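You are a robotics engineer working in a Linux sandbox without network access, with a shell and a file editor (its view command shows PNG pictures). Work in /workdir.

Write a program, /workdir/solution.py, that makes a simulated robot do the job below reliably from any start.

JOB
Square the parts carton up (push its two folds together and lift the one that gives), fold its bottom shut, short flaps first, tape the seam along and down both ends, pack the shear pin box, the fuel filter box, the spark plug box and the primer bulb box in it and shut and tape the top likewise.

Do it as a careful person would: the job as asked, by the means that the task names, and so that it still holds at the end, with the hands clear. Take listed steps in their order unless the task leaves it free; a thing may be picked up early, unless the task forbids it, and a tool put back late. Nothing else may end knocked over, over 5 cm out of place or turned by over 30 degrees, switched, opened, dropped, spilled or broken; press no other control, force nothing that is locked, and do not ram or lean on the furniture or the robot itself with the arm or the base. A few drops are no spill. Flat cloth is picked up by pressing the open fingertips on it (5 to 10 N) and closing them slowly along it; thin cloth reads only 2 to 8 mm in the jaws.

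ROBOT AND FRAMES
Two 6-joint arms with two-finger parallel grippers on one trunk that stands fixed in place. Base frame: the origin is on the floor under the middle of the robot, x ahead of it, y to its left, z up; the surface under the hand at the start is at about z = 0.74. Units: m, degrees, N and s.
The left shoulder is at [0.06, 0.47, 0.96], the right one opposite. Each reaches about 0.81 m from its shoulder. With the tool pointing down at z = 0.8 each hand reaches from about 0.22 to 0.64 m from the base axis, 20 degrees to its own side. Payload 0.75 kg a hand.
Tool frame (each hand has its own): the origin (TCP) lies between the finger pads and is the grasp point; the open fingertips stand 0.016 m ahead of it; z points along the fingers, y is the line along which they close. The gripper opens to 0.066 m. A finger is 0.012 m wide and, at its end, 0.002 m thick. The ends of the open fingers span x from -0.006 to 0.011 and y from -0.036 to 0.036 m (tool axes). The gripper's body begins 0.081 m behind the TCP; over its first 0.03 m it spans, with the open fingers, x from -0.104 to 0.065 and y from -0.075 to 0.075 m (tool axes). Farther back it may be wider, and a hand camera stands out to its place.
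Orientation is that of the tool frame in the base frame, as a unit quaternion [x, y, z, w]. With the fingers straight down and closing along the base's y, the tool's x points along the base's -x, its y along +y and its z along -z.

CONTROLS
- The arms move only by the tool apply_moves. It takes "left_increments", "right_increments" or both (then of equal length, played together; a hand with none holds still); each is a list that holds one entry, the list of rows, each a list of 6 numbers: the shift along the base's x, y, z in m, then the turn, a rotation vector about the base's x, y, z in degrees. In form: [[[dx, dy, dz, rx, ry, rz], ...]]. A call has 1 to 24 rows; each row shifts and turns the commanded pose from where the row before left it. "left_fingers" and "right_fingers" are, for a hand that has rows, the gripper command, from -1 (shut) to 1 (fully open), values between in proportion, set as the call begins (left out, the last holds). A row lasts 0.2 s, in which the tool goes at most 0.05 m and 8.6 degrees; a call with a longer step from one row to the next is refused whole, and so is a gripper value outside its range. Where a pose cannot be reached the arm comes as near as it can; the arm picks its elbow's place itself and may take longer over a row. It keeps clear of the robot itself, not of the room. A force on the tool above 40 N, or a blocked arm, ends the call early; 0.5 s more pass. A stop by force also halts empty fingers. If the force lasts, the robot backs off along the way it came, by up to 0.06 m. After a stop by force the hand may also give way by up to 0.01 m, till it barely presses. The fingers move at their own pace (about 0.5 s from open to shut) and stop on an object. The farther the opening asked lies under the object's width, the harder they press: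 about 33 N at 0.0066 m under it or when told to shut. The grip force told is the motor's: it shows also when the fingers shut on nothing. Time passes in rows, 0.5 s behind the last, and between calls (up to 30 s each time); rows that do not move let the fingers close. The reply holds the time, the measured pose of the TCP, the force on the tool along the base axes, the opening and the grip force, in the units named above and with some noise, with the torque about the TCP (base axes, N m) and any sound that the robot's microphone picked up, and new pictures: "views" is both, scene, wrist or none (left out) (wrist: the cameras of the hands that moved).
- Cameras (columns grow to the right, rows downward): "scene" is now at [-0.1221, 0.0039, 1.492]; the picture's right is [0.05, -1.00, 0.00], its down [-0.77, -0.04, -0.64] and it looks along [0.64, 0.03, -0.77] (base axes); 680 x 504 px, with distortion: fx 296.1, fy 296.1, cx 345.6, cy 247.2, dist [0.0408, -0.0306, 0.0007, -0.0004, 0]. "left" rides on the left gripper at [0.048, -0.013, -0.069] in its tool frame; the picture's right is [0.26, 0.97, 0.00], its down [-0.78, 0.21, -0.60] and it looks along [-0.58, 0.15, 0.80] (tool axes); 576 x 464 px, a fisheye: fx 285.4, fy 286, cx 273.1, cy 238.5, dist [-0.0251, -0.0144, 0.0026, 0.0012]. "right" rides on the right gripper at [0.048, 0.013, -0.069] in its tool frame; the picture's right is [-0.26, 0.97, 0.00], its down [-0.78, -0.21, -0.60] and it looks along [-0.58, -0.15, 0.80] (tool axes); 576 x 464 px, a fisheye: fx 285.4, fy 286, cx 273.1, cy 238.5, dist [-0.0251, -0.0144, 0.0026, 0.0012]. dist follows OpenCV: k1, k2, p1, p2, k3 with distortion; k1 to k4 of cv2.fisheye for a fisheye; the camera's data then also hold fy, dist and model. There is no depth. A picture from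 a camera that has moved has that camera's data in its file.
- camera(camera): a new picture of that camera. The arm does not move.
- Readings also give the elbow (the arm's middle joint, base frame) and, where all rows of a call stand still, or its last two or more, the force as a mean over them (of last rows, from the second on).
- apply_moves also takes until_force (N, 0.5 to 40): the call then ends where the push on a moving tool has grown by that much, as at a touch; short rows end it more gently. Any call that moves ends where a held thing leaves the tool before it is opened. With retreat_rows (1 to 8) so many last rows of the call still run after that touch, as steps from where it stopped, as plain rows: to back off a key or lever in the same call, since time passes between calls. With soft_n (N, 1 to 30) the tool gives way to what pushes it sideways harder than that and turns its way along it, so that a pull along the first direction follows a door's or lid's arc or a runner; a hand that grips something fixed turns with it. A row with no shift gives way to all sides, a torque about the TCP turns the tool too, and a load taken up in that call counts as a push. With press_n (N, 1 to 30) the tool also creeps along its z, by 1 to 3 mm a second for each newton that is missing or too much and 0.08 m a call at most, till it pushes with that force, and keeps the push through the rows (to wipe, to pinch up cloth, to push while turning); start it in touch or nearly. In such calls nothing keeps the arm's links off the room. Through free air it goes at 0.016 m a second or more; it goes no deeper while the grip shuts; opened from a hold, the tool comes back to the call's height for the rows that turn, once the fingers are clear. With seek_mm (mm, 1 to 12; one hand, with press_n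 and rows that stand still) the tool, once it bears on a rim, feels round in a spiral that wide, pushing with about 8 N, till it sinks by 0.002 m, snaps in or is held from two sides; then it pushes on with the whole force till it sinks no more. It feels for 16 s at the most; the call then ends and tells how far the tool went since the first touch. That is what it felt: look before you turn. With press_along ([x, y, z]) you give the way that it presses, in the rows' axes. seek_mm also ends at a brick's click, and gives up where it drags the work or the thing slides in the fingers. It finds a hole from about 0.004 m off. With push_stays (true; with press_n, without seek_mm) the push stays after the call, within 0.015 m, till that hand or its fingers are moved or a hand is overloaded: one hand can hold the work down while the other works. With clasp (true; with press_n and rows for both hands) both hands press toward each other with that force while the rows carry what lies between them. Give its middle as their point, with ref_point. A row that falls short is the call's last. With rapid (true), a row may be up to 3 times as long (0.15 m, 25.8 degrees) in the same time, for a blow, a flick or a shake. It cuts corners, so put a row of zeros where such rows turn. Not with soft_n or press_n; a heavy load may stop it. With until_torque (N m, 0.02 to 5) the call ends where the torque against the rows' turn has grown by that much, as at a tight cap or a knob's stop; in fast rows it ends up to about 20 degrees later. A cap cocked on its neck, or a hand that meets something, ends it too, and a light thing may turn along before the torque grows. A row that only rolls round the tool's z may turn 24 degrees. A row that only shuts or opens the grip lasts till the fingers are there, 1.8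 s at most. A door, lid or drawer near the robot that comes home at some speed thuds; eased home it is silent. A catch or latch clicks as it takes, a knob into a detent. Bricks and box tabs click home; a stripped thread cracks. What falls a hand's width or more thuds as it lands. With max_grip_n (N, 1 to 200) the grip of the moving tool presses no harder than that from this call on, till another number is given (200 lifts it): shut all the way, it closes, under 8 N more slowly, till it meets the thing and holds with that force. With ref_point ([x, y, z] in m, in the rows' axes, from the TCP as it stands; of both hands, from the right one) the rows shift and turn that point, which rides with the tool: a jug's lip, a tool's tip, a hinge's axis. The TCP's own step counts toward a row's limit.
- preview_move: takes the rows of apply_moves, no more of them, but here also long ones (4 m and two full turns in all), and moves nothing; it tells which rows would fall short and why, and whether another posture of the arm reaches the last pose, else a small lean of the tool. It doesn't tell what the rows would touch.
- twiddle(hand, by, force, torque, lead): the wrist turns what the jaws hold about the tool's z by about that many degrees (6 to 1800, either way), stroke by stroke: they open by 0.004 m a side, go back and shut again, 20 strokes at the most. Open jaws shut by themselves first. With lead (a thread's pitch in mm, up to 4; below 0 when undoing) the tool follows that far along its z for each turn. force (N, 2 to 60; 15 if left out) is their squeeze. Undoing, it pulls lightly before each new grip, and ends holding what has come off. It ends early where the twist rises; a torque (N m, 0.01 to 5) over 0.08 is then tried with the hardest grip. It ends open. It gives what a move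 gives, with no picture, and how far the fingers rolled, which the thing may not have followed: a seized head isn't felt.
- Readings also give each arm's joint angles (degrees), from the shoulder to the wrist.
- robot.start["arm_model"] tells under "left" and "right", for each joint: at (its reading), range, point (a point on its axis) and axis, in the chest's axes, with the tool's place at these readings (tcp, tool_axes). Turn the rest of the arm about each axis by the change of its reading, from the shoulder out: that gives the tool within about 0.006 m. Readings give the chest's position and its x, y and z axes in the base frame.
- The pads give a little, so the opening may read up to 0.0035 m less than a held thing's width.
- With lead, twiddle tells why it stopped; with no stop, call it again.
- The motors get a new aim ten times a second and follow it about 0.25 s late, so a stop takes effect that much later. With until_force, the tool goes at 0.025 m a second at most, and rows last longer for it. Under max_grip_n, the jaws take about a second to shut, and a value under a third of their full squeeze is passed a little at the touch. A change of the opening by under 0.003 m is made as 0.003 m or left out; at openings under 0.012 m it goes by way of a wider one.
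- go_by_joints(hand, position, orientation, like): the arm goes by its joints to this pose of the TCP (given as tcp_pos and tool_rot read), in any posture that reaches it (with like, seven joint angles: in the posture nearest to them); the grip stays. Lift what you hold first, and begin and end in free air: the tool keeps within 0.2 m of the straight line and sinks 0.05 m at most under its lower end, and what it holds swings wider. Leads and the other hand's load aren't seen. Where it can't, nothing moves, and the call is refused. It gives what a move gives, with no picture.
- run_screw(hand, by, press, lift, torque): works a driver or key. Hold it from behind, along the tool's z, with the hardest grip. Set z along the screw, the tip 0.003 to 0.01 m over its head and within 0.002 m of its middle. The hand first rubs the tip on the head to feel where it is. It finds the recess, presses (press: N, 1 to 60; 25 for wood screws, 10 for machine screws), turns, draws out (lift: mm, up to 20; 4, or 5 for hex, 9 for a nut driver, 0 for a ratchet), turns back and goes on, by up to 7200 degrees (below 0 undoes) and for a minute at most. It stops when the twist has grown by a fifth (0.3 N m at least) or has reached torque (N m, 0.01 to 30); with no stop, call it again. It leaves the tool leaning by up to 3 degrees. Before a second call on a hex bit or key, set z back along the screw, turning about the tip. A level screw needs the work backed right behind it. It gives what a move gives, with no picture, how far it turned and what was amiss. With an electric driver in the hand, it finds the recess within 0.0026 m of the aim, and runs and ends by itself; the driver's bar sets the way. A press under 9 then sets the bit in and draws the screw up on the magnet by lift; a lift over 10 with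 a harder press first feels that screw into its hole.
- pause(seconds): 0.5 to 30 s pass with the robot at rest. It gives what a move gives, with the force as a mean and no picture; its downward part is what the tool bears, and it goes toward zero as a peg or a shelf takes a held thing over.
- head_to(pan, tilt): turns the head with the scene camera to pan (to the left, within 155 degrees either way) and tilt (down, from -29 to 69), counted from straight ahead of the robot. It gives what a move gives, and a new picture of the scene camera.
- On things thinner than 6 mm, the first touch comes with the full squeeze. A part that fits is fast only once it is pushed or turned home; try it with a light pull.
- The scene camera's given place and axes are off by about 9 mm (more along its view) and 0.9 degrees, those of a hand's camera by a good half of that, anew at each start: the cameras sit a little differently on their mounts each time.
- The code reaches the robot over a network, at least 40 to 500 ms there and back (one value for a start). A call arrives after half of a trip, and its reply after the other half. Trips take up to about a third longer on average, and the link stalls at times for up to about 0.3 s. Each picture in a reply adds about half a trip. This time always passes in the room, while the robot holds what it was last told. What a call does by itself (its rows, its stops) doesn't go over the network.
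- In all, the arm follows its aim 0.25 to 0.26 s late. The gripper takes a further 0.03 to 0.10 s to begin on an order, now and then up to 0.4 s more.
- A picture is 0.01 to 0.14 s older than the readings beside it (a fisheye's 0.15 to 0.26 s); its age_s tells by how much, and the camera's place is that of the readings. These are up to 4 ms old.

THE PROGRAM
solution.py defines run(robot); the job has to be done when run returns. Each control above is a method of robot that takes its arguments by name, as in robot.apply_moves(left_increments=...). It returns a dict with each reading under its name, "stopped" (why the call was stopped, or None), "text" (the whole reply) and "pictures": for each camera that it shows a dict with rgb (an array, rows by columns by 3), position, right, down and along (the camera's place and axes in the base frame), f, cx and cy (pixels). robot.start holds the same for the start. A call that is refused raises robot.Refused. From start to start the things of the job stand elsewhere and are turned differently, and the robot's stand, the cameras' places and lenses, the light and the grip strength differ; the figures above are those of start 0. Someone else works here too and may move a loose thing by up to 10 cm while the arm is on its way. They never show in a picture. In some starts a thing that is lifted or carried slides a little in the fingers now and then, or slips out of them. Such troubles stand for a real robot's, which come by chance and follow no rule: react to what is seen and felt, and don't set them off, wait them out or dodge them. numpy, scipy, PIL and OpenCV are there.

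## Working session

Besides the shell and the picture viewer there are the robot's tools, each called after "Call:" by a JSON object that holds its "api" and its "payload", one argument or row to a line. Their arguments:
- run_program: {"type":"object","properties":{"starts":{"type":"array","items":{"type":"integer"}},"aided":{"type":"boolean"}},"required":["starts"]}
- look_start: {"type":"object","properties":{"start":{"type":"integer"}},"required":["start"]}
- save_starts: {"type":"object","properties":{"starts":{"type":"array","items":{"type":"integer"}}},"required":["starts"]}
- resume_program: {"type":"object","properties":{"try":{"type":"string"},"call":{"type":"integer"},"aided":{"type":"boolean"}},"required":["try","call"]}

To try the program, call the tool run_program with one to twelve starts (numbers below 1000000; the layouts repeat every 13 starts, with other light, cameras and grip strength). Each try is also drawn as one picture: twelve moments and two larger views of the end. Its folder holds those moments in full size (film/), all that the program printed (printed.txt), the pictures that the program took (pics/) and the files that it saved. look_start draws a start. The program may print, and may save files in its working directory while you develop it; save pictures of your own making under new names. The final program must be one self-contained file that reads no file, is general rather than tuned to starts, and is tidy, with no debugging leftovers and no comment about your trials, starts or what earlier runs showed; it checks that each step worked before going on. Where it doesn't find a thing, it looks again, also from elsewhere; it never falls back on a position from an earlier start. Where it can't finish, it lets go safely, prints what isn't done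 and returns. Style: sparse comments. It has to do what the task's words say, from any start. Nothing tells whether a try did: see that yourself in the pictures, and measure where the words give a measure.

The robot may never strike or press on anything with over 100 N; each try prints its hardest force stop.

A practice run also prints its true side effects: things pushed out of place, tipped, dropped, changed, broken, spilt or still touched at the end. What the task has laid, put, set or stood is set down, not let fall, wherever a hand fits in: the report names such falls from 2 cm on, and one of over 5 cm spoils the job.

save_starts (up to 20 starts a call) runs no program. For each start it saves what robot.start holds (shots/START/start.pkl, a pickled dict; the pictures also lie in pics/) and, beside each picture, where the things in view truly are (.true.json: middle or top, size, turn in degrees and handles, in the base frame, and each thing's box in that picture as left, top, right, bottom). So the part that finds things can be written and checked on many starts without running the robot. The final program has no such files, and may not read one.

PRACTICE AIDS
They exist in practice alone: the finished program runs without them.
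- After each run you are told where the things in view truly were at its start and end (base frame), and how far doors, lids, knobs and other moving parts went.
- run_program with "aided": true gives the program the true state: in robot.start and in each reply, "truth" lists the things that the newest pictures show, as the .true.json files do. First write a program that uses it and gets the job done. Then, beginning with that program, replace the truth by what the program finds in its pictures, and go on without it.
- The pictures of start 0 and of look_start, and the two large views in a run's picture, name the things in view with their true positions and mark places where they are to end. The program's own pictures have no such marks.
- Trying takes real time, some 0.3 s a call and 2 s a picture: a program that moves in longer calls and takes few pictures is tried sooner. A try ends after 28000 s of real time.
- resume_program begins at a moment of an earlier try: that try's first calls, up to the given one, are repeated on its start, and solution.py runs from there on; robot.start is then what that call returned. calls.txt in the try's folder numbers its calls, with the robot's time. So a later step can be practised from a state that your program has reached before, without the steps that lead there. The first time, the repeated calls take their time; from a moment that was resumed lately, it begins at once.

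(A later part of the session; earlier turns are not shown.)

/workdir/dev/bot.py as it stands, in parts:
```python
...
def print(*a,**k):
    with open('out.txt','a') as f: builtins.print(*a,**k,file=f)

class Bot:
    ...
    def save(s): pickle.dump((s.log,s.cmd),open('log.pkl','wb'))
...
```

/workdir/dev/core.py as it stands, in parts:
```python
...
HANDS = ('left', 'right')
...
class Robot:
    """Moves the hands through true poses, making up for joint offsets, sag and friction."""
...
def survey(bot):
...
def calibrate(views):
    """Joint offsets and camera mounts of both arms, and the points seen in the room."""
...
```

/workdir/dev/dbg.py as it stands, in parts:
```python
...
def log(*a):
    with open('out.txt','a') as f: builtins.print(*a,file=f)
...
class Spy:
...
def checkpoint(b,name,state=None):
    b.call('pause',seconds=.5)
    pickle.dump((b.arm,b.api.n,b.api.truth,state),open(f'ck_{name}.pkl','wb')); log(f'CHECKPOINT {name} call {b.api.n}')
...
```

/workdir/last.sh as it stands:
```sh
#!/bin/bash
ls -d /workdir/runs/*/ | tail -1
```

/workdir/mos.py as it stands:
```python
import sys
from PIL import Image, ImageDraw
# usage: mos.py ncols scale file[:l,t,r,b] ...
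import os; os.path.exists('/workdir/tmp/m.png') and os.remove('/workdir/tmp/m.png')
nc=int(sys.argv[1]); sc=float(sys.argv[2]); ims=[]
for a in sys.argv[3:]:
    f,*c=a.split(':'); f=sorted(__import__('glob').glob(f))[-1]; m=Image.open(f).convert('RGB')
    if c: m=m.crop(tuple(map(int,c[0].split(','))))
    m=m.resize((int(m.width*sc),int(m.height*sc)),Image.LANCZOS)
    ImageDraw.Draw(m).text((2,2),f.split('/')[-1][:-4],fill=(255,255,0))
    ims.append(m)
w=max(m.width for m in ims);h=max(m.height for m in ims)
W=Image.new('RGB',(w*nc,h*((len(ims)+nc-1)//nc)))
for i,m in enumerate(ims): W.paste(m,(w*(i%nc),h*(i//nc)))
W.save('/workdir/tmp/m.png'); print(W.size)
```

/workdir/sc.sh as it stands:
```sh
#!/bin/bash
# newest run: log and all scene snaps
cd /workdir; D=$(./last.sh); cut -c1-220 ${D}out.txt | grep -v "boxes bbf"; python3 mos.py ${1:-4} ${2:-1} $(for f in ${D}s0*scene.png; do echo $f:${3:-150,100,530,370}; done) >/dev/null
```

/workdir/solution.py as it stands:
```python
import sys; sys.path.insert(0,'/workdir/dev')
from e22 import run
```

Call:
{"api": "resume_program", "payload": {
  "try": "049_start0",
  "call": 414,
  "aided": true
}}

```text
start 0: the program ran to its end; ended at 927 s after 94 calls; force stops 0; side effects: none; picture: runs/051_start0/film.png
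truly, at the start (base frame, m): shear pin box middle [0.334, -0.263, 0.752], turned -90.0 degrees; parts carton inside top [0.304, 0.028, 0.813], turned -89.0 degrees; fuel filter box middle [0.548, 0.179, 0.758], turned 134.0 degrees; spark plug box middle [0.325, 0.206, 0.753], turned 172.0 degrees; primer bulb box middle [0.612, -0.16, 0.756], turned -104.0 degrees; parts carton back wall middle [0.348, -0.111, 0.751], turned to 178.0 degrees (shut 90.0, open 0.0); parts carton back bottom flap middle [0.264, -0.112, 0.751], turned to 0.0 degrees (shut 90.0, open 0.0); parts carton back top flap middle [0.431, -0.11, 0.751], turned to 0.0 degrees (shut 90.0, open 0.0); parts carton left wall middle [0.346, 0.059, 0.748], turned to 2.0 degrees (shut 90.0, open 0.0); parts carton left bottom flap middle [0.266, 0.058, 0.748], turned to 0.0 degrees (shut 90.0, open 0.0); parts carton front bottom flap middle [0.262, 0.028, 0.742], turned to 0.0 degrees (shut 90.0, open 0.0); parts carton front top flap middle [0.43, 0.03, 0.742], turned to 0.0 degrees (shut 90.0, open 0.0); parts carton left top flap middle [0.426, 0.06, 0.748], turned to 0.0 degrees (shut 90.0, open 0.0); red tape gun middle [0.445, -0.406, 0.769], turned 10.0 degrees
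truly, at the end (base frame, m): parts carton middle [0.411, -0.046, 0.79], turned 0.0 degrees; parts carton inside top [0.41, -0.118, 0.748], turned 0.0 degrees; primer bulb box middle [0.386, -0.16, 0.763], turned -90.0 degrees; red tape gun middle [0.451, -0.408, 0.769], turned 11.0 degrees; parts carton front top flap middle [0.41, -0.082, 0.838], turned to 90.4 degrees (shut 90.0, open 0.0); parts carton left top flap middle [0.347, -0.117, 0.833], turned to 91.6 degrees (shut 90.0, open 0.0); parts carton back top flap middle [0.415, -0.154, 0.838], turned to 90.4 degrees (shut 90.0, open 0.0); parts carton left wall middle [0.311, -0.118, 0.79], turned to 87.8 degrees (shut 90.0, open 0.0); parts carton back wall middle [0.415, -0.19, 0.79], turned to 92.2 degrees (shut 90.0, open 0.0); parts carton left bottom flap middle [0.347, -0.117, 0.745], turned to 89.7 degrees (shut 90.0, open 0.0); parts carton back bottom flap middle [0.415, -0.154, 0.742], turned to 90.0 degrees (shut 90.0, open 0.0)
truly, parts that move: parts carton back wall turns from 90 (shut) to 0 (open) degrees: 178 at the start, 92.2 to 178 on the way, 92.2 at the end; parts carton back bottom flap turns from 90 (shut) to 0 (open) degrees: 0 at the start, 0 to 90.1 on the way, 90 at the end; parts carton back top flap turns from 90 (shut) to 0 (open) degrees: 0 at the start, -49.9 to 90.5 on the way, 90.4 at the end; parts carton left wall turns from 90 (shut) to 0 (open) degrees: 2 at the start, 2 to 87.8 on the way, 87.8 at the end; parts carton left bottom flap turns from 90 (shut) to 0 (open) degrees: 0 at the start, 0 to 89.9 on the way, 89.7 at the end; parts carton front bottom flap turns from 90 (shut) to 0 (open) degrees: 0 at the start, 0 to 0 on the way, 0 at the end; parts carton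 front top flap turns from 90 (shut) to 0 (open) degrees: 0 at the start, -50.8 to 90.4 on the way, 90.4 at the end; parts carton left top flap turns from 90 (shut) to 0 (open) degrees: 0 at the start, 0 to 165.8 on the way, 91.6 at the end
```

```bash
cd /workdir; ./sc.sh 5 1 280,150,560,390 | sed 's/ bbf=90//; s/ fbf=90//; s/ lbf=90//; s/ rbf=90//; s/ bw=92//; s/ [lr]w=88//g'
```

```text
   [415] packed btf=-50 ftf=-51
      carton [385   0 790] a [1.   0.02 0.  ] n [ 0.  0. -1.] al 87.8
[420] clasp l [389  84 803] e[-1 -2  0] F[ 1  9 -3] w66 | r [392 -93 804] e[-1  3  1] F[ 0 -9 -2] w66
   [421] clasp btf=-50 ftf=-51
[423] down l [416 -27 805] e[1 0 2] F[-6 14  2] w66 | r [ 416 -204  805] e[1 0 2] F[ -3 -10   1] w66
   [425] carried btf=-50 ftf=-51
      carton [ 414 -112  790] a [1.   0.01 0.  ] n [ 0.  0. -1.] al 87.8
CHECKPOINT carried call 426
[431] pre t=765.5
   l p=[ 0.267 -0.132  0.891] e=[-0.1 -0.8  1.1] er=[-0.2  0.2  0.1] F=[-1  6 -2] w=0.066 q=[ 71  39  70   1  34 -23]
   r p=[ 0.569 -0.104  0.9  ] e=[0.4 0.4 0.6] er=[ 0.2 -0.2  0.1] F=[12  6  4] w=0.0658 q=[ 27  48  52  32  63 -76]
   [432] pre btf=-50 ftf=-51 rtf=4
[433] s90 l [ 318 -133  851] e[-6 -3  4] F[-3  1  3] w66 | r [ 515 -108  859] e[ 3 -3  2] F[-2 -1  3] w66
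   [434] s90 btf=-50 ftf=-51 ltf=88 rtf=90
[435] s167 l [ 294 -134  809] e[ 0 -4  4] F[ 6 -8  2] w66 | r [ 543 -104  816] e[1 1 2] F[0 0 1] w66
   [436] s167 btf=-50 ftf=-51 ltf=166 rtf=172
   [439] shorts btf=-50 ftf=-51 ltf=90 rtf=94
      carton [ 412 -116  790] a [ 1.   -0.02 -0.  ] n [ 0.  0. -1.] al 87.8
CHECKPOINT shorts call 440
   [446] pre btf=-50 ftf=-51 ltf=90 rtf=94
   [448] up btf=-41 ftf=-36 ltf=90 rtf=94
[449] l45 l [403 -59 883] e[5 3 1] F[-4  7  0] w66 | r [ 436 -181  886] e[ 0 -3  1] F[-6 -4 -1] w66
   [450] l45 btf=35 ftf=38 ltf=90 rtf=94
      carton [ 412 -118  790] a [ 1. -0. -0.] n [ 0.  0. -1.] al 87.8
[451] l97 l [400 -80 861] e[ 3 -4 11] F[-1  0  4] w66 | r [ 437 -163  860] e[0 2 8] F[0 0 5] w66
   [452] l97 btf=90 ftf=90 ltf=90
      carton [ 413 -118  790] a [1. 0. 0.] n [ 0.  0. -1.] al 87.8
[453] across l [ 378 -121  860] e[ 1 -2 10] F[-1  0  4] w66 | r [ 437 -163  859] e[1 1 8] F[ 1 -1  4] w66
[454] held l [ 378 -121  860] e[ 1 -2 11] F[ 4 -5  4] w66 | r [ 433 -308  953] e[ 0  0 -1] F[ 1  0 -1] w66
   [455] held btf=90 ftf=87 ltf=90
      carton [ 413 -118  790] a [1. 0. 0.] n [ 0.  0. -1.] al 87.8
CHECKPOINT held call 456
[461] grip r [ 404 -440  772] e[-1  0 -1] F[-5 -2 -2] w22
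[463] stood r [ 519 -433  938] e[ 0  0 -2] F[-4  2 -2] w22
   [464] stood btf=90 ftf=86 ltf=90
      gun in tool [-58.  22.  -0.] [36.  6. -2.] 90
[466] press l [ 378 -121  861] e[0 1 3] F[-3  1 12] w66 | r [ 521 -434 1131] e[  3  -1 -10] F[ 3  0 -5] w22
  !! call 472 heard: rip
[472] land roller [111.   2. -39.] r [ 529 -121 1007] e[-3  2 -4] F[12  3 -4] w22
   [473] land btf=90 ftf=87 ltf=91
      gun in tool [-54.  21.  -1.] [39.  3. -2.] 90
  !! call 474 heard: rip
[474] up roller [94.  5. 29.] r [ 518 -118 1075] e[-4  5 -6] F[ 1 -1 -6] w22
[475] over roller [73.  2.  9.] r [ 494 -121 1055] e[-2  2 -7] F[-1 -1 -2] w22
  !! call 476 heard: rip
[476] on roller [39.  3.  8.] r [ 494 -121 1051] e[-2  2 -2] F[1 1 1] w22
   [477] on btf=90 ftf=90 ltf=92
      gun in tool [-54.  21.  -2.] [40.  3. -2.] 90
[479] aside l [381 -62 861] e[2 0 3] F[ 3 -6 17] w66 | r [ 494 -121 1050] e[-1  2 -1] F[-1  0  1] w22
  !! call 480 heard: rip, rip, rip
[481] top roller [-86.   1.   6.] r [ 362 -122 1050] e[-1  1 -2] F[-1  0  2] w22
   [482] top btf=90 ftf=90 ltf=92
      gun in tool [-53.  20.  -4.] [40.  3. -4.] 90
   [483] top btf=90 ftf=90 ltf=92
      carton [ 412 -118  790] a [1. 0. 0.] n [ 0.  0. -1.] al 87.8
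CHECKPOINT top call 484
  !! call 485 heard: rip, rip
[485] lean roller [-93.   0.   7.] r [ 252 -123 1040] e[1 0 1] F[ 2  2 -1] w22
[487] corner roller [-131.    2.  -18.] r [ 133 -121  956] e[-2  2 -1] F[ 0  1 -1] w22
[488] feel roller [-116.   -0.  -13.] r [ 145 -121  957] e[5 2 0] F[-1 -1 -5] w22
[489] feel roller [-114.    2.  -14.] r [ 148 -121  957] e[2 2 0] F[-2 -2 -5] w22
[490] down roller [-114.   -2.  -55.] r [ 150 -123  918] e[ 2  0 -1] F[-3  0 -8] w22
   [491] down btf=90 ftf=90 ltf=92
      gun in tool [-56.  21.  -6.] [37.  5. -7.] 90
  !! call 492 heard: snap
[492] cut roller [-113.   -1.  -50.] r [ 208 -123  971] e[ 0  0 -2] F[-6 -2 -4] w22
[493] cut2 roller [-113.    0.  -48.] r [ 233 -123  985] e[ 0  0 -2] F[-5 -2 -7] w22
   [494] cut2 btf=90 ftf=90 ltf=92
      gun in tool [-55.  18.  -5.] [39.  6. -5.] 90
[495] off roller [-141.   -0.   30.] r [ 224 -122 1069] e[-1  1 -3] F[-2 -1 -6] w22
[497] over r [ 511 -437  957] e[ 1 -1  1] F[ 0 -1 -5] w22
[500] laid r [ 399 -438  773] e[2 1 0] F[ 1  0 -1] w22
   [501] laid btf=90 ftf=90 ltf=92
      gun in tool [-61.  14.  -1.] [31. -4. -1.] 1
   [504] gun btf=90 ftf=90 ltf=92
      gun in tool [-65.  14. 117.] [ 29.  -3. 117.] 0
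   [507] end btf=90 ftf=90 ltf=92
      carton [ 413 -118  790] a [1. 0. 0.] n [ 0.  0. -1.] al 87.8
CHECKPOINT free call 508
```

View /workdir/tmp/m.png

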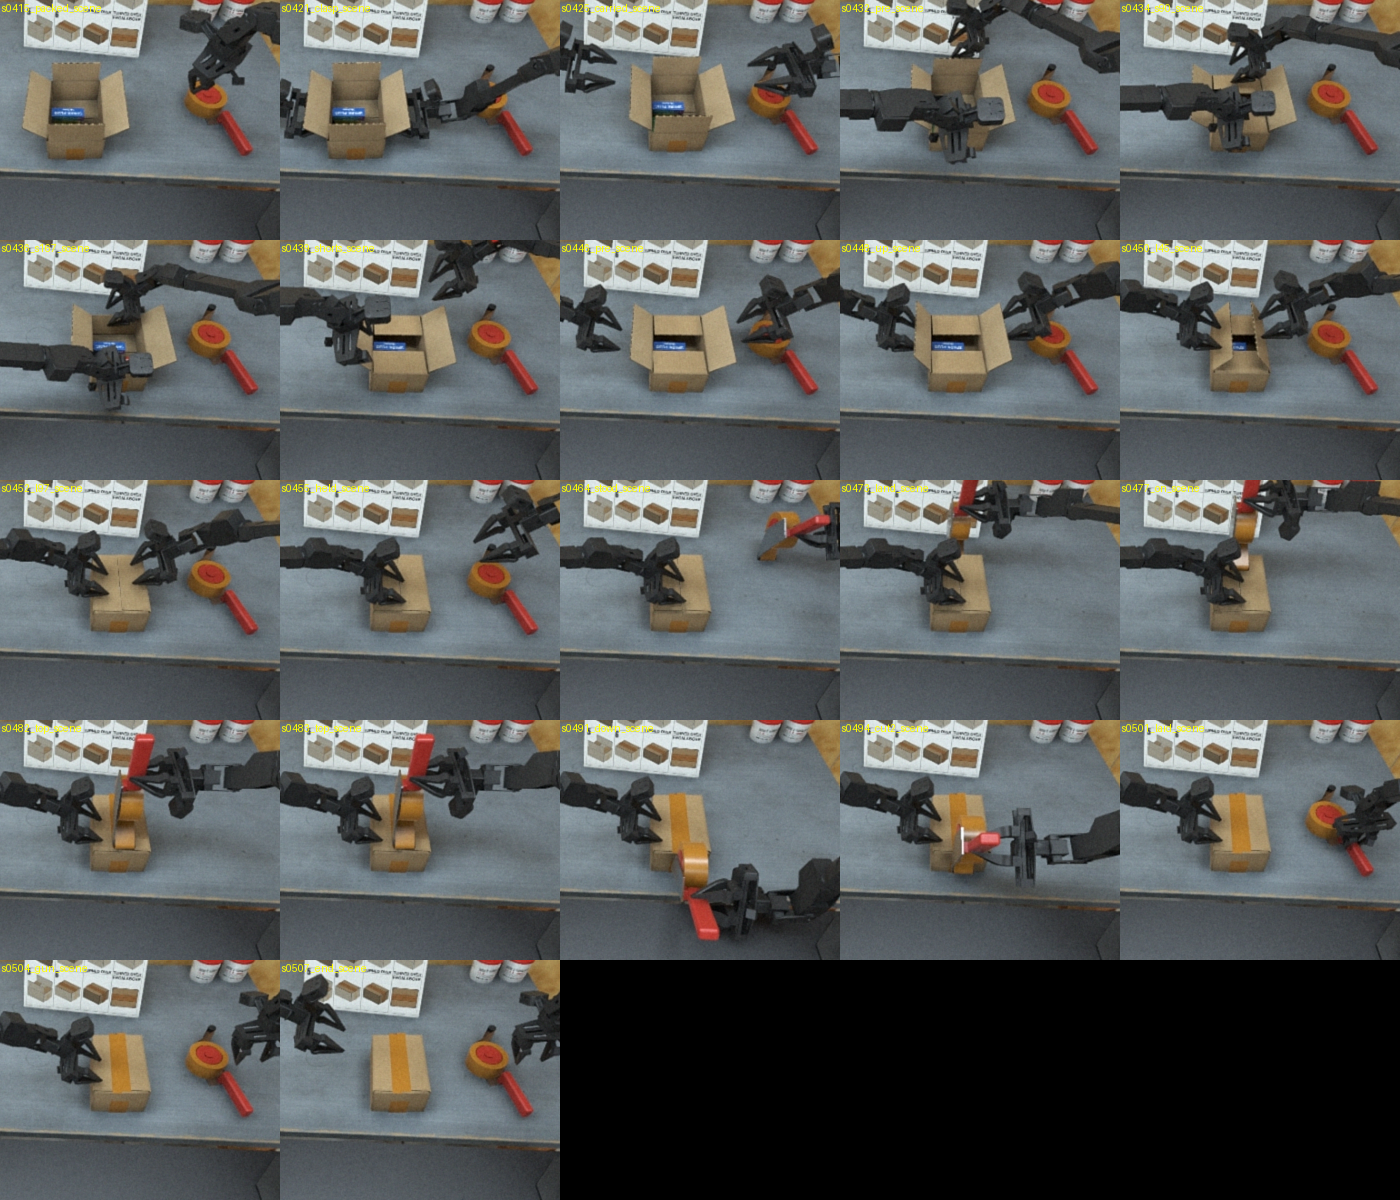

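```bash
cd /workdir
ls runs/051_start0 runs/051_start0/film; cat dev/t2.py; cat dev/chk2.py; python3 -c "
from PIL import Image; im=Image.open('runs/051_start0/film.png'); print(im.size)"
```

```text
runs/051_start0:
calls.txt
ck_carried.pkl
ck_free.pkl
ck_held.pkl
ck_shorts.pkl
ck_top.pkl
film
film.png
out.txt
pics
printed.txt
s0415_packed_scene.png
s0421_clasp_scene.png
s0425_carried_scene.png
s0432_pre_scene.png
s0434_s90_scene.png
s0436_s167_scene.png
s0439_shorts_scene.png
s0446_pre_scene.png
s0448_up_scene.png
s0450_l45_scene.png
s0452_l97_scene.png
s0455_held_scene.png
s0464_stood_scene.png
s0473_land_scene.png
s0477_on_scene.png
s0482_top_scene.png
s0483_top_scene.png
s0491_down_scene.png
s0494_cut2_scene.png
s0501_laid_scene.png
s0504_gun_scene.png
s0507_end_scene.png
solution.py

runs/051_start0/film:
00_729s.png
01_743s.png
02_766s.png
03_774s.png
04_790s.png
05_796s.png
06_826s.png
07_853s.png
08_867s.png
09_892s.png
10_920s.png
11_927s.png
from dbg import *
from PIL import Image
xs=np.arange(.85,.15,-.004); ys=np.arange(.75,-.75,-.004); P=np.stack(np.broadcast_arrays(xs[:,None],ys[None,:],.745),-1)
ims=[]
for S in range(13):
    s=pickle.load(open(f'../shots/{16 if S==3 and 0 else S}/start.pkl','rb')); p=s['pictures']['scene']
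    R=np.array([p[k] for k in('right','down','along')]); c=(P-p['position'])@R.T
    K=np.array([[p['f'],0,p['cx']],[0,p.get('fy',p['f']),p['cy']],[0,0,1.]])
    u=cv2.projectPoints(c.reshape(-1,3),np.zeros(3),np.zeros(3),K,np.array(p.get('dist',[0]*5),float))[0].reshape(*P.shape[:2],2).astype(np.float32)
    im=cv2.remap(p['rgb'],u,None,cv2.INTER_LINEAR)
    px=lambda x,y:(int((.75-y)/.004),int((.85-x)/.004))
    T={}
    for cam in('scene','left','right'):
        T.update({t['name']:t for t in json.load(open(f'../shots/{S}/pics/000_{cam}.true.json'))['things']})
    for n,t in T.items():
        if 'size' in t and 'centre' in t:
            q=[np.array(t['centre'])+rot(Z,t['yaw'])@(vec(a,b,0)*t['size'])/2 for a,b in((1,1),(1,-1),(-1,-1),(-1,1))]
            cv2.polylines(im,[np.array([px(*a[:2]) for a in q])],True,(255,0,255),1)
    for x in(.3,.4,.5,.6):
        for y in(-.4,-.2,0,.2,.4): cv2.circle(im,px(x,y),1,(0,255,0),-1)
    cv2.putText(im,str(S),(4,16),0,.6,(255,255,0),2); ims.append(im)
ims+=[ims[0]*0]*3
Image.fromarray(np.vstack([np.hstack(ims[i:i+4]) for i in range(0,16,4)])).save('../tmp/m.png')
import sys
from dbg import *
def load(d):
    if os.path.exists(d+'/survey.pkl'): return pickle.load(open(d+'/survey.pkl','rb'))
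    shots,sc,truth,am=pickle.load(open(d+'/shots.pkl','rb'))
    return [View(h,p,r) for h,r,p in shots],{k.replace('parts carton ',''):v for k,v in truth.items()}
def mosaic(views,z,xs,ys):
    P=np.stack(np.broadcast_arrays(xs[:,None],ys[None,:],z),-1); S=[]
    M={h:cv2.erode(clear_pixels([w for w in views if w.hand==h]).astype(np.uint8),np.ones((7,7))) for h in HANDS}
    for v in views:
        u=v.project(P).astype(np.float32)
        im=cv2.remap(v.rgb,u,None,cv2.INTER_LINEAR).astype(np.float32); im[cv2.remap(M[v.hand],u,None,cv2.INTER_NEAREST)==0]=np.nan; S.append(im)
    return np.array(S)
if __name__=='__main__':
  import warnings; warnings.simplefilter('ignore')
  for d in sys.argv[1:]:
    views,T=load(d); cal,pts=calibrate(views); print(d,cal[:,0].round(2).tolist(),(cal[:,1]*vec(1e3,1e3,1e3,1,1,1)).round(1).tolist())
    on=(abs(pts[:,0]-.347)<.11)&(abs(pts[:,1]+.11)<.09); print('  carton z',np.median(pts[on,2]),on.sum())
    on=(abs(pts[:,0]-.55)<.15)&(abs(pts[:,1])<.5)&(pts[:,2]<.745)&(pts[:,2]>.72); print('  table z',np.percentile(pts[on,2],[25,50,75]),on.sum())
    xs=np.arange(.2,.5,.001); ys=np.arange(-.24,.16,.001)
    o=np.nanmedian(mosaic(views,.752,xs,ys),0); m=((o[...,0]-o[...,2])>35).astype(np.uint8); m=cv2.morphologyEx(m,cv2.MORPH_OPEN,np.ones((25,25)))
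    (a,b),sz,an=cv2.minAreaRect(cv2.findNonZero(m)); print('  ',xs[0]+b*.001,ys[0]+a*.001,sz,an)
(1280, 1000)
```

```bash
cd /workdir; python3 -c "
from PIL import Image; im=Image.open('runs/051_start0/film.png'); im.crop((0,540,1280,1000)).save('tmp/a.png')"; cd dev; python3 t2.py
```

```text
(no output)
```

View /workdir/tmp/a.png

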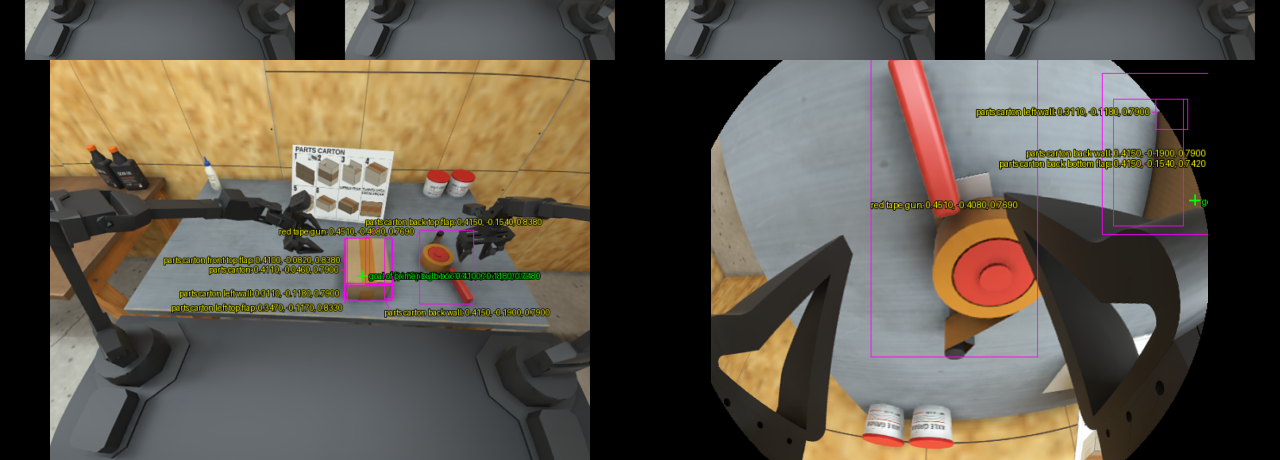

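View /workdir/tmp/m.png

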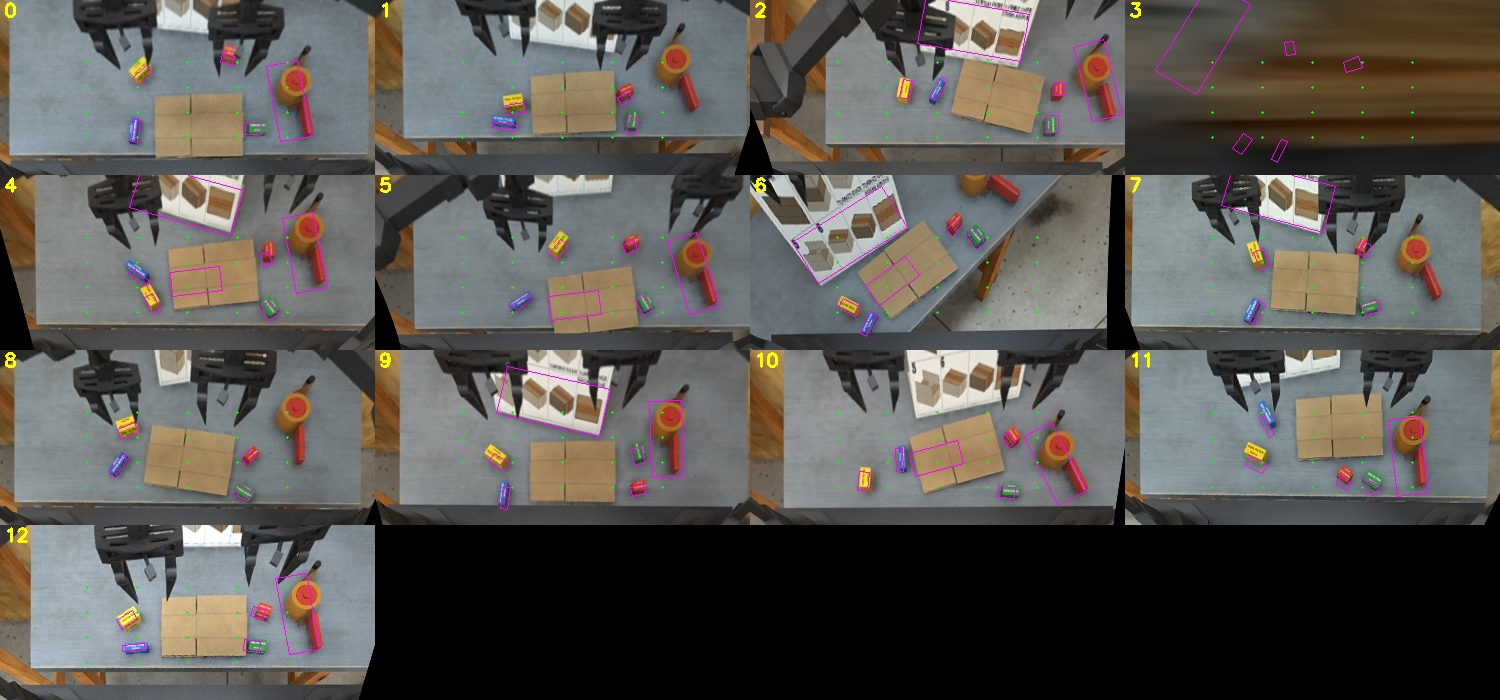

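```bash
cd /workdir; cat dev/e7.py; for r in 020 021 022 023 024 025 026; do echo "== $r: $(tail -1 runs/${r}_start0/solution.py)"; done; cut -c1-170 runs/020_start0/out.txt | head -30; cut -c1-170 runs/024_start0/out.txt | head -30; cut -c1-170 runs/026_start0/out.txt | head -26
```

```text
from e6 import *
def run(robot):
    b,_=restore(robot,'013','clear')
    square(b,vec(.347,-.041,.74)+OFF,rot(Z,.7)@-Y)
    c,a,n,al=ctruth(b,'sq'); checkpoint(b,'sq')
    b.swing({'left':inverse('left',vec(.33,.33,.95),aim(-70,40))})
    stand(b,'right',c,n,al,vec(.39,-.03,0))
    c,a,n,al=ctruth(b,'upright'); checkpoint(b,'upright')
    b.shift('right',vec(-.04,-.1,0))
    shorts(b,c,a,c[2]+.048); checkpoint(b,'shorts')
== 020: from e6 import run
== 021: from e7 import run
== 022: from e7 import run
== 023: from e7 import run
== 024: from e7 import run
== 025: from e7 import run
== 026: from e8 import run
[84] push l [354 137 762] e[4 8 0] F[ 0 11  6] w66 | r [ 355 -221  762] e[ 1 -3 -2] F[ 1 -4  1] w66
[85] a20 l [353 135 762] e[3 7 0] F[-2 12  5] w66 | r [ 358 -219  798] e[  4 -10  -5] F[  3 -12  -2] w66
   [86] a20 bw=178 lw=2 rw=2
[87] a40 l [353 136 762] e[3 7 0] F[ 0 12  6] w66 | r [ 360 -194  843] e[ 5 -7  1] F[ -2 -12   4] w66
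   [88] a40 bw=142 lw=38 rw=38
[90] a95 l [351 133 762] e[0 5 0] F[-1  6  1] w66 | r [359 -74 898] e[ 6  4 11] F[4 2 9] w66
   [91] a95 bw=83 lw=97 rw=97
[93] over l [349 288 834] e[ 0 -1  1] F[ 5 -2 -5] w66 | r [357  20 847] e[ 5  5 14] F[ 0 -3  8] w66
   [94] over bw=45 lw=135 rw=135
   [98] sq bw=96 lw=84 rw=84
      carton [346  50 813] a [ 0.02 -1.   -0.  ] n [-1.   -0.02  0.  ] al 84.1
CHECKPOINT sq call 99
[105] clasp t=180.6
   l p=[0.347 0.158 0.842] e=[-1.8  1.6 -2.1] er=[ 0.2  0.7 -0.1] F=[-4  1  1] w=0.0528 q=[  24   29  129  105   60 -156]
   r p=[ 0.357 -0.067  0.843] e=[ 2.8 -1.5 -0.9] er=[-0.   0.  -0.6] F=[ 1 -2 -2] w=0.053 q=[  36   34  115  109   53 -149]
   [106] clasp bw=111 lw=69 rw=69
[107] half l [391 125 913] e[ 0  0 -2] F[-2  3 -2] w53 | r [398 -98 913] e[2 0 0] F[-2  0  0] w53
   [108] half bw=115 lw=65 rtf=2 rw=65
[109] up t=189.9
   l p=[0.423 0.092 0.879] e=[ 0.2  0.2 -0.4] er=[0.  0.5 0. ] F=[-2  1 -1] w=0.0528 q=[ 24  51  87  93  88 -47]
   r p=[ 0.43  -0.132  0.88 ] e=[ 2.2 -1.7  2.2] er=[ 0.6  0.  -0.7] F=[-1 -1 -1] w=0.0528 q=[ 19  52  86  87  93 -48]
   [110] up bw=134 lw=46 rtf=1 rw=46
      carton [352  21 794] a [ 0.08 -1.   -0.01] n [-1.   -0.08  0.  ] al 46.3
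[111] down l [422  91 863] e[-1 -1  0] F[-3  0  0] w53 | r [ 431 -131  864] e[ 3 -1  2] F[-6 -2  1] w53
   [114] upright bw=124 lw=56 rtf=1 rw=56
      carton [349  45 802] a [ 0.09 -1.   -0.01] n [-1.   -0.09  0.  ] al 56.1
CHECKPOINT upright call 115
   [100] c bw=96 lw=84 rw=84
      carton [346  50 813] a [ 0.02 -1.   -0.  ] n [-1.   -0.02  0.  ] al 84.1
[0.2627 0.0365 0.8946] [  79.4124   27.5062  113.1458 -124.4799   40.151    74.805 ]
[104] at t=181.6
   r p=[0.263 0.036 0.893] e=[-0.1 -0.1 -2. ] er=[-0.5  0.3  0.2] F=[ 0 -3 -1] w=0.066 q=[  79   28  113 -124   40   74]
   [106] at bw=96 lw=84 rw=84
[107] pinch r [265  37 913] e[2 0 0] F[ 2  1 -2] w2
   [108] pinch bbf=-17 bw=116 ftf=4 lw=64
      carton [339  78 819] a [ 0.06 -1.   -0.01] n [-0.99 -0.06  0.15] al 63.6
[109] t r [316  26 984] e[-2  2 -3] F[-2 -2 -1] w2
   [110] t3 bbf=-8 bw=112 ftf=3 lw=68 rw=68
      carton [340  60 865] a [ 0.05 -1.   -0.  ] n [-0.78 -0.05  0.62] al 67.6
[111] t r [ 379   13 1010] e[ 0  2 -1] F[-2 -2 -3] w2
   [112] t6 bbf=-6 bw=106 lw=74 rw=74
      carton [360  41 887] a [ 0.04 -1.   -0.02] n [-0.52 -0.04  0.85] al 73.9
[113] t r [454  -5 966] e[2 0 5] F[-7 -6 -4] w2
   [114] t10 bbf=-3 bw=109 lw=71 rw=71
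      carton [382  26 864] a [ 0.02 -1.   -0.03] n [-0.04 -0.03  1.  ] al 71.3
   [117] open bbf=-3 bw=108 ftf=2 lw=72 rw=72
      carton [383  27 859] a [ 0.03 -1.    0.  ] n [0. 0. 1.] al 71.7
   [119] upright bbf=-3 bw=108 lw=72 rw=72
      carton [383  27 859] a [ 0.03 -1.    0.  ] n [0. 0. 1.] al 71.7
CHECKPOINT upright call 120
   [121] up bbf=-3 bw=108 lw=72 rw=72
      carton [383  27 859] a [ 0.03 -1.    0.  ] n [0. 0. 1.] al 71.7
[128] pinch l [457  47 970] e[0 0 0] F[1 0 0] w2 | r [321  -3 970] e[0 0 0] F[1 1 1] w2
   [129] pinch bbf=-1 bw=109 fbf=1 lw=71 rw=71
      carton [383  28 859] a [ 0.04 -1.    0.  ] n [0. 0. 1.] al 71.3
[130] al110.0 l [458  70 970] e[1 1 1] F[ 6 -4  2] w2 | r [322 -68 970] e[0 1 0] F[2 5 0] w2
   [131] al110 bbf=-1 bw=71 fbf=1 lw=109 rw=109
      carton [386   6 860] a [ 0.03 -1.    0.  ] n [-0.01  0.    1.  ] al 108.7
[132] al140 l [437  97 971] e[ 0 -1  1] F[ 0 -2  0] w2 | r [339 -96 970] e[-4  3  0] F[-3  1  0] w2
   [133] al140 bbf=-1 bw=45 fbf=1 lw=135 rw=135
      carton [384   6 860] a [ 0.06 -1.    0.  ] n [-0.02  0.    1.  ] al 135.0
[134] al153 l [425 103 971] e[ 1 -4  2] F[ 7 -8 -1] w3 | r [347 -99 971] e[-10   9   1] F[-7  7  0] w3
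   [135] al153 bbf=-1 bw=45 fbf=3 lw=135 rw=135
      carton [381   7 861] a [ 0.15 -0.99  0.  ] n [-0.02  0.    1.  ] al 135.0
[136] al90 l [463  46 970] e[1 1 1] F[-7  5 -4] w2 | r [318 -44 970] e[0 1 1] F[-1  0 -1] w2
   [137] al90 bbf=-1 bw=90 fbf=1 lw=90 rw=90
      carton [386   6 860] a [ 0.01 -1.    0.  ] n [-0.01  0.    1.  ] al 89.6
   [140] sheared bbf=-3 bw=91 lw=89 rw=89
      carton [384   6 859] a [ 0.01 -1.    0.  ] n [0. 0. 1.] al 89.4
CHECKPOINT square call 141
[144] pre t=238.5
   l p=[0.388 0.158 0.957] e=[0.5 0.2 0.1] er=[-0.1  0.1 -0.3] F=[ 2 -2  1] w=0.066 q=[  37   13   95   16   62 -149]
   r p=[ 0.392 -0.156  0.957] e=[ 0.2  0.7 -0.4] er=[ 0.2  0.1 -0.2] F=[5 4 2] w=0.066 q=[  37   14   93   16   63 -150]
   [145] pre bbf=-3 bw=91 lw=89 rw=89
[146] s45 l [392 119 944] e[4 5 1] F[2 4 2] w65 | r [ 396 -117  946] e[ 4 -5  3] F[ 1 -5  3] w66
   [147] s45 bbf=-3 bw=89 lbf=35 lw=91 rbf=32 rw=91
```

```bash
cd /workdir; cat > dev/e23.py <<'E'
from dbg import *
def run(robot):
    b=Robot(Spy(robot)); views=survey(b); t=time.time(); cal,points=calibrate(views); log('cal s',time.time()-t,len(points),cal[:,0].round(1).tolist())
    for h,(o,m) in zip(HANDS,cal):
        a=b.arm[h]; a.offset,a.mount=o,m; a.q=a.q+o
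    pickle.dump((views,b.api.truth,cal,points),open('survey.pkl','wb')); checkpoint(b,'cal')
E
sed -i 's/from e[0-9a-z]* import/from e23 import/' solution.py; df -h /workdir | tail -1; du -sh runs
```

```text
/dev/vda        252G  2.3G   79G   3% /
831M	runs
```

Call:
{"api": "run_program", "payload": {
  "starts": [1,2,3,4,5,6,7,8,9,10,11,12],
  "aided": true
}}

```text
start 1: the program ran to its end; ended at 71 s after 46 calls; force stops 0; side effects: none; picture: runs/052_start1/film.png
truly, at the start (base frame, m): shear pin box middle [0.346, -0.28, 0.752], turned 173.0 degrees; parts carton inside top [0.376, 0.022, 0.813], turned -88.0 degrees; fuel filter box middle [0.414, 0.189, 0.758], turned -82.0 degrees; spark plug box middle [0.344, 0.232, 0.753], turned -99.0 degrees; primer bulb box middle [0.454, -0.253, 0.756], turned -66.0 degrees; parts carton back bottom flap middle [0.339, -0.119, 0.751], turned to 0.0 degrees (shut 90.0, open 0.0); parts carton back wall middle [0.423, -0.116, 0.751], turned to 178.0 degrees (shut 90.0, open 0.0); parts carton left bottom flap middle [0.337, 0.051, 0.748], turned to 0.0 degrees (shut 90.0, open 0.0); parts carton front bottom flap middle [0.335, 0.021, 0.742], turned to 0.0 degrees (shut 90.0, open 0.0); parts carton back top flap middle [0.507, -0.113, 0.751], turned to 0.0 degrees (shut 90.0, open 0.0); parts carton left wall middle [0.417, 0.054, 0.748], turned to 2.0 degrees (shut 90.0, open 0.0); parts carton left top flap middle [0.497, 0.057, 0.748], turned to 0.0 degrees (shut 90.0, open 0.0); parts carton front top flap middle [0.502, 0.027, 0.742], turned to 0.0 degrees (shut 90.0, open 0.0)
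truly, at the end (base frame, m): shear pin box middle [0.346, -0.28, 0.752], turned 173.0 degrees; parts carton inside top [0.376, 0.022, 0.813], turned -88.0 degrees; fuel filter box middle [0.414, 0.189, 0.758], turned -82.0 degrees; spark plug box middle [0.344, 0.232, 0.753], turned -99.0 degrees; primer bulb box middle [0.454, -0.253, 0.756], turned -66.0 degrees; red tape gun middle [0.518, -0.452, 0.769], turned 20.0 degrees; parts carton back wall middle [0.423, -0.116, 0.751], turned to 178.0 degrees (shut 90.0, open 0.0); parts carton back bottom flap middle [0.339, -0.119, 0.751], turned to 0.0 degrees (shut 90.0, open 0.0); parts carton back top flap middle [0.507, -0.113, 0.751], turned to 0.0 degrees (shut 90.0, open 0.0); parts carton left wall middle [0.417, 0.054, 0.748], turned to 2.0 degrees (shut 90.0, open 0.0); parts carton left bottom flap middle [0.337, 0.051, 0.748], turned to 0.0 degrees (shut 90.0, open 0.0); parts carton left top flap middle [0.497, 0.057, 0.748], turned to 0.0 degrees (shut 90.0, open 0.0); parts carton front bottom flap middle [0.335, 0.021, 0.742], turned to 0.0 degrees (shut 90.0, open 0.0); parts carton front top flap middle [0.502, 0.027, 0.742], turned to 0.0 degrees (shut 90.0, open 0.0)
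truly, parts that move: parts carton back bottom flap turns from 90 (shut) to 0 (open) degrees: 0 at the start, 0 to 0 on the way, 0 at the end; parts carton back wall turns from 90 (shut) to 0 (open) degrees: 178 at the start, 178 to 178 on the way, 178 at the end; parts carton left bottom flap turns from 90 (shut) to 0 (open) degrees: 0 at the start, 0 to 0 on the way, 0 at the end; parts carton front bottom flap turns from 90 (shut) to 0 (open) degrees: 0 at the start, 0 to 0 on the way, 0 at the end; parts carton back top flap turns from 90 (shut) to 0 (open) degrees: 0 at the start, 0 to 0 on the way, 0 at the end; parts carton left wall turns from 90 (shut) to 0 (open) degrees: 2 at the start, 2 to 2 on the way, 2 at the end; parts carton left top flap turns from 90 (shut) to 0 (open) degrees: 0 at the start, 0 to 0 on the way, 0 at the end; parts carton front top flap turns from 90 (shut) to 0 (open) degrees: 0 at the start, 0 to 0 on the way, 0 at the end

start 2: the program ran to its end; ended at 63 s after 46 calls; force stops 0; side effects: none; picture: runs/052_start2/film.png
truly, at the start (base frame, m): shear pin box middle [0.355, -0.462, 0.752], turned -180.0 degrees; parts carton inside top [0.462, -0.174, 0.813], turned -104.0 degrees; fuel filter box middle [0.492, 0.124, 0.758], turned -10.0 degrees; spark plug box middle [0.495, -0.006, 0.753], turned -27.0 degrees; primer bulb box middle [0.494, -0.49, 0.756], turned 180.0 degrees; parts carton back wall middle [0.468, -0.32, 0.751], turned to 178.0 degrees (shut 90.0, open 0.0); parts carton back bottom flap middle [0.387, -0.3, 0.751], turned to 0.0 degrees (shut 90.0, open 0.0); parts carton back top flap middle [0.55, -0.341, 0.751], turned to 0.0 degrees (shut 90.0, open 0.0);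 parts carton front bottom flap middle [0.422, -0.164, 0.742], turned to 0.0 degrees (shut 90.0, open 0.0); parts carton left bottom flap middle [0.433, -0.136, 0.748], turned to 0.0 degrees (shut 90.0, open 0.0); parts carton left wall middle [0.51, -0.156, 0.748], turned to 2.0 degrees (shut 90.0, open 0.0); parts carton front top flap middle [0.584, -0.206, 0.742], turned to 0.0 degrees (shut 90.0, open 0.0); parts carton left top flap middle [0.588, -0.175, 0.748], turned to 0.0 degrees (shut 90.0, open 0.0); red tape gun middle [0.527, -0.642, 0.769], turned 14.0 degrees; leaflet middle [0.735, -0.143, 0.873], turned -100.0 degrees
truly, at the end (base frame, m): shear pin box middle [0.355, -0.462, 0.752], turned -180.0 degrees; parts carton inside top [0.462, -0.174, 0.813], turned -104.0 degrees; fuel filter box middle [0.492, 0.124, 0.758], turned -10.0 degrees; spark plug box middle [0.495, -0.006, 0.753], turned -27.0 degrees; primer bulb box middle [0.494, -0.49, 0.756], turned 180.0 degrees; parts carton back bottom flap middle [0.387, -0.3, 0.751], turned to 0.0 degrees (shut 90.0, open 0.0); parts carton back wall middle [0.468, -0.32, 0.751], turned to 178.0 degrees (shut 90.0, open 0.0); parts carton back top flap middle [0.55, -0.341, 0.751], turned to 0.0 degrees (shut 90.0, open 0.0); parts carton front bottom flap middle [0.422, -0.164, 0.742], turned to 0.0 degrees (shut 90.0, open 0.0); parts carton left bottom flap middle [0.433, -0.136, 0.748], turned to 0.0 degrees (shut 90.0, open 0.0); parts carton left wall middle [0.51, -0.156, 0.748], turned to 2.0 degrees (shut 90.0, open 0.0); parts carton front top flap middle [0.584, -0.206, 0.742], turned to 0.0 degrees (shut 90.0, open 0.0); parts carton left top flap middle [0.588, -0.175, 0.748],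 turned to 0.0 degrees (shut 90.0, open 0.0); leaflet middle [0.735, -0.143, 0.873], turned -100.0 degrees
truly, parts that move: parts carton back wall turns from 90 (shut) to 0 (open) degrees: 178 at the start, 178 to 178 on the way, 178 at the end; parts carton back bottom flap turns from 90 (shut) to 0 (open) degrees: 0 at the start, 0 to 0 on the way, 0 at the end; parts carton back top flap turns from 90 (shut) to 0 (open) degrees: 0 at the start, 0 to 0 on the way, 0 at the end; parts carton front bottom flap turns from 90 (shut) to 0 (open) degrees: 0 at the start, 0 to 0 on the way, 0 at the end; parts carton left bottom flap turns from 90 (shut) to 0 (open) degrees: 0 at the start, 0 to 0 on the way, 0 at the end; parts carton left wall turns from 90 (shut) to 0 (open) degrees: 2 at the start, 2 to 2 on the way, 2 at the end; parts carton front top flap turns from 90 (shut) to 0 (open) degrees: 0 at the start, 0 to 0 on the way, 0 at the end; parts carton left top flap turns from 90 (shut) to 0 (open) degrees: 0 at the start, 0 to 0 on the way, 0 at the end

start 3: the program ran to its end; ended at 71 s after 46 calls; force stops 0; side effects: none; picture: runs/052_start3/film.png
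truly, at the start (base frame, m): shear pin box middle [0.591, -0.161, 0.752], turned -71.0 degrees; parts carton inside top [0.491, 0.099, 0.813], turned 75.0 degrees; fuel filter box middle [0.273, 0.28, 0.758], turned -36.0 degrees; spark plug box middle [0.247, 0.132, 0.753], turned -24.0 degrees; primer bulb box middle [0.655, 0.09, 0.756], turned 6.0 degrees; parts carton back top flap middle [0.405, 0.267, 0.751], turned to 0.0 degrees (shut 90.0, open 0.0); parts carton back wall middle [0.486, 0.245, 0.751], turned to 178.0 degrees (shut 90.0, open 0.0); parts carton front top flap middle [0.369, 0.132, 0.742], turned to 0.0 degrees (shut 90.0, open 0.0); parts carton back bottom flap middle [0.567, 0.224, 0.751], turned to 0.0 degrees (shut 90.0, open 0.0); parts carton left top flap middle [0.365, 0.101, 0.748], turned to 0.0 degrees (shut 90.0, open 0.0); parts carton left wall middle [0.442, 0.081, 0.748], turned to 2.0 degrees (shut 90.0, open 0.0); parts carton left bottom flap middle [0.519, 0.06, 0.748], turned to 0.0 degrees (shut 90.0, open 0.0); leaflet middle [0.7, 0.438, 0.873], turned -31.0 degrees
truly, at the end (base frame, m): shear pin box middle [0.591, -0.161, 0.752], turned -71.0 degrees; parts carton inside top [0.491, 0.099, 0.813], turned 75.0 degrees; fuel filter box middle [0.273, 0.28, 0.758], turned -36.0 degrees; spark plug box middle [0.247, 0.132, 0.753], turned -24.0 degrees; primer bulb box middle [0.655, 0.09, 0.756], turned 6.0 degrees; parts carton back top flap middle [0.405, 0.267, 0.751], turned to 0.0 degrees (shut 90.0, open 0.0); parts carton back wall middle [0.486, 0.245, 0.751], turned to 178.0 degrees (shut 90.0, open 0.0); parts carton back bottom flap middle [0.567, 0.224, 0.751], turned to 0.0 degrees (shut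 90.0, open 0.0); parts carton left wall middle [0.442, 0.081, 0.748], turned to 2.0 degrees (shut 90.0, open 0.0); leaflet middle [0.7, 0.438, 0.873], turned -31.0 degrees; parts carton front bottom flap middle [0.531, 0.088, 0.742], turned to 0.0 degrees (shut 90.0, open 0.0); parts carton left bottom flap middle [0.519, 0.06, 0.748], turned to 0.0 degrees (shut 90.0, open 0.0)
truly, parts that move: parts carton back top flap turns from 90 (shut) to 0 (open) degrees: 0 at the start, 0 to 0 on the way, 0 at the end; parts carton back wall turns from 90 (shut) to 0 (open) degrees: 178 at the start, 178 to 178 on the way, 178 at the end; parts carton front top flap turns from 90 (shut) to 0 (open) degrees: 0 at the start, 0 to 0 on the way, 0 at the end; parts carton back bottom flap turns from 90 (shut) to 0 (open) degrees: 0 at the start, 0 to 0 on the way, 0 at the end; parts carton left top flap turns from 90 (shut) to 0 (open) degrees: 0 at the start, 0 to 0 on the way, 0 at the end; parts carton left wall turns from 90 (shut) to 0 (open) degrees: 2 at the start, 2 to 2 on the way, 2 at the end; parts carton left bottom flap turns from 90 (shut) to 0 (open) degrees: 0 at the start, 0 to 0 on the way, 0 at the end; parts carton front bottom flap turns from 90 (shut) to 0 (open) degrees: 0 at the start, 0 to 0 on the way, 0 at the end

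start 4: the program ran to its end; ended at 67 s after 46 calls; force stops 0; side effects: none; picture: runs/052_start4/film.png
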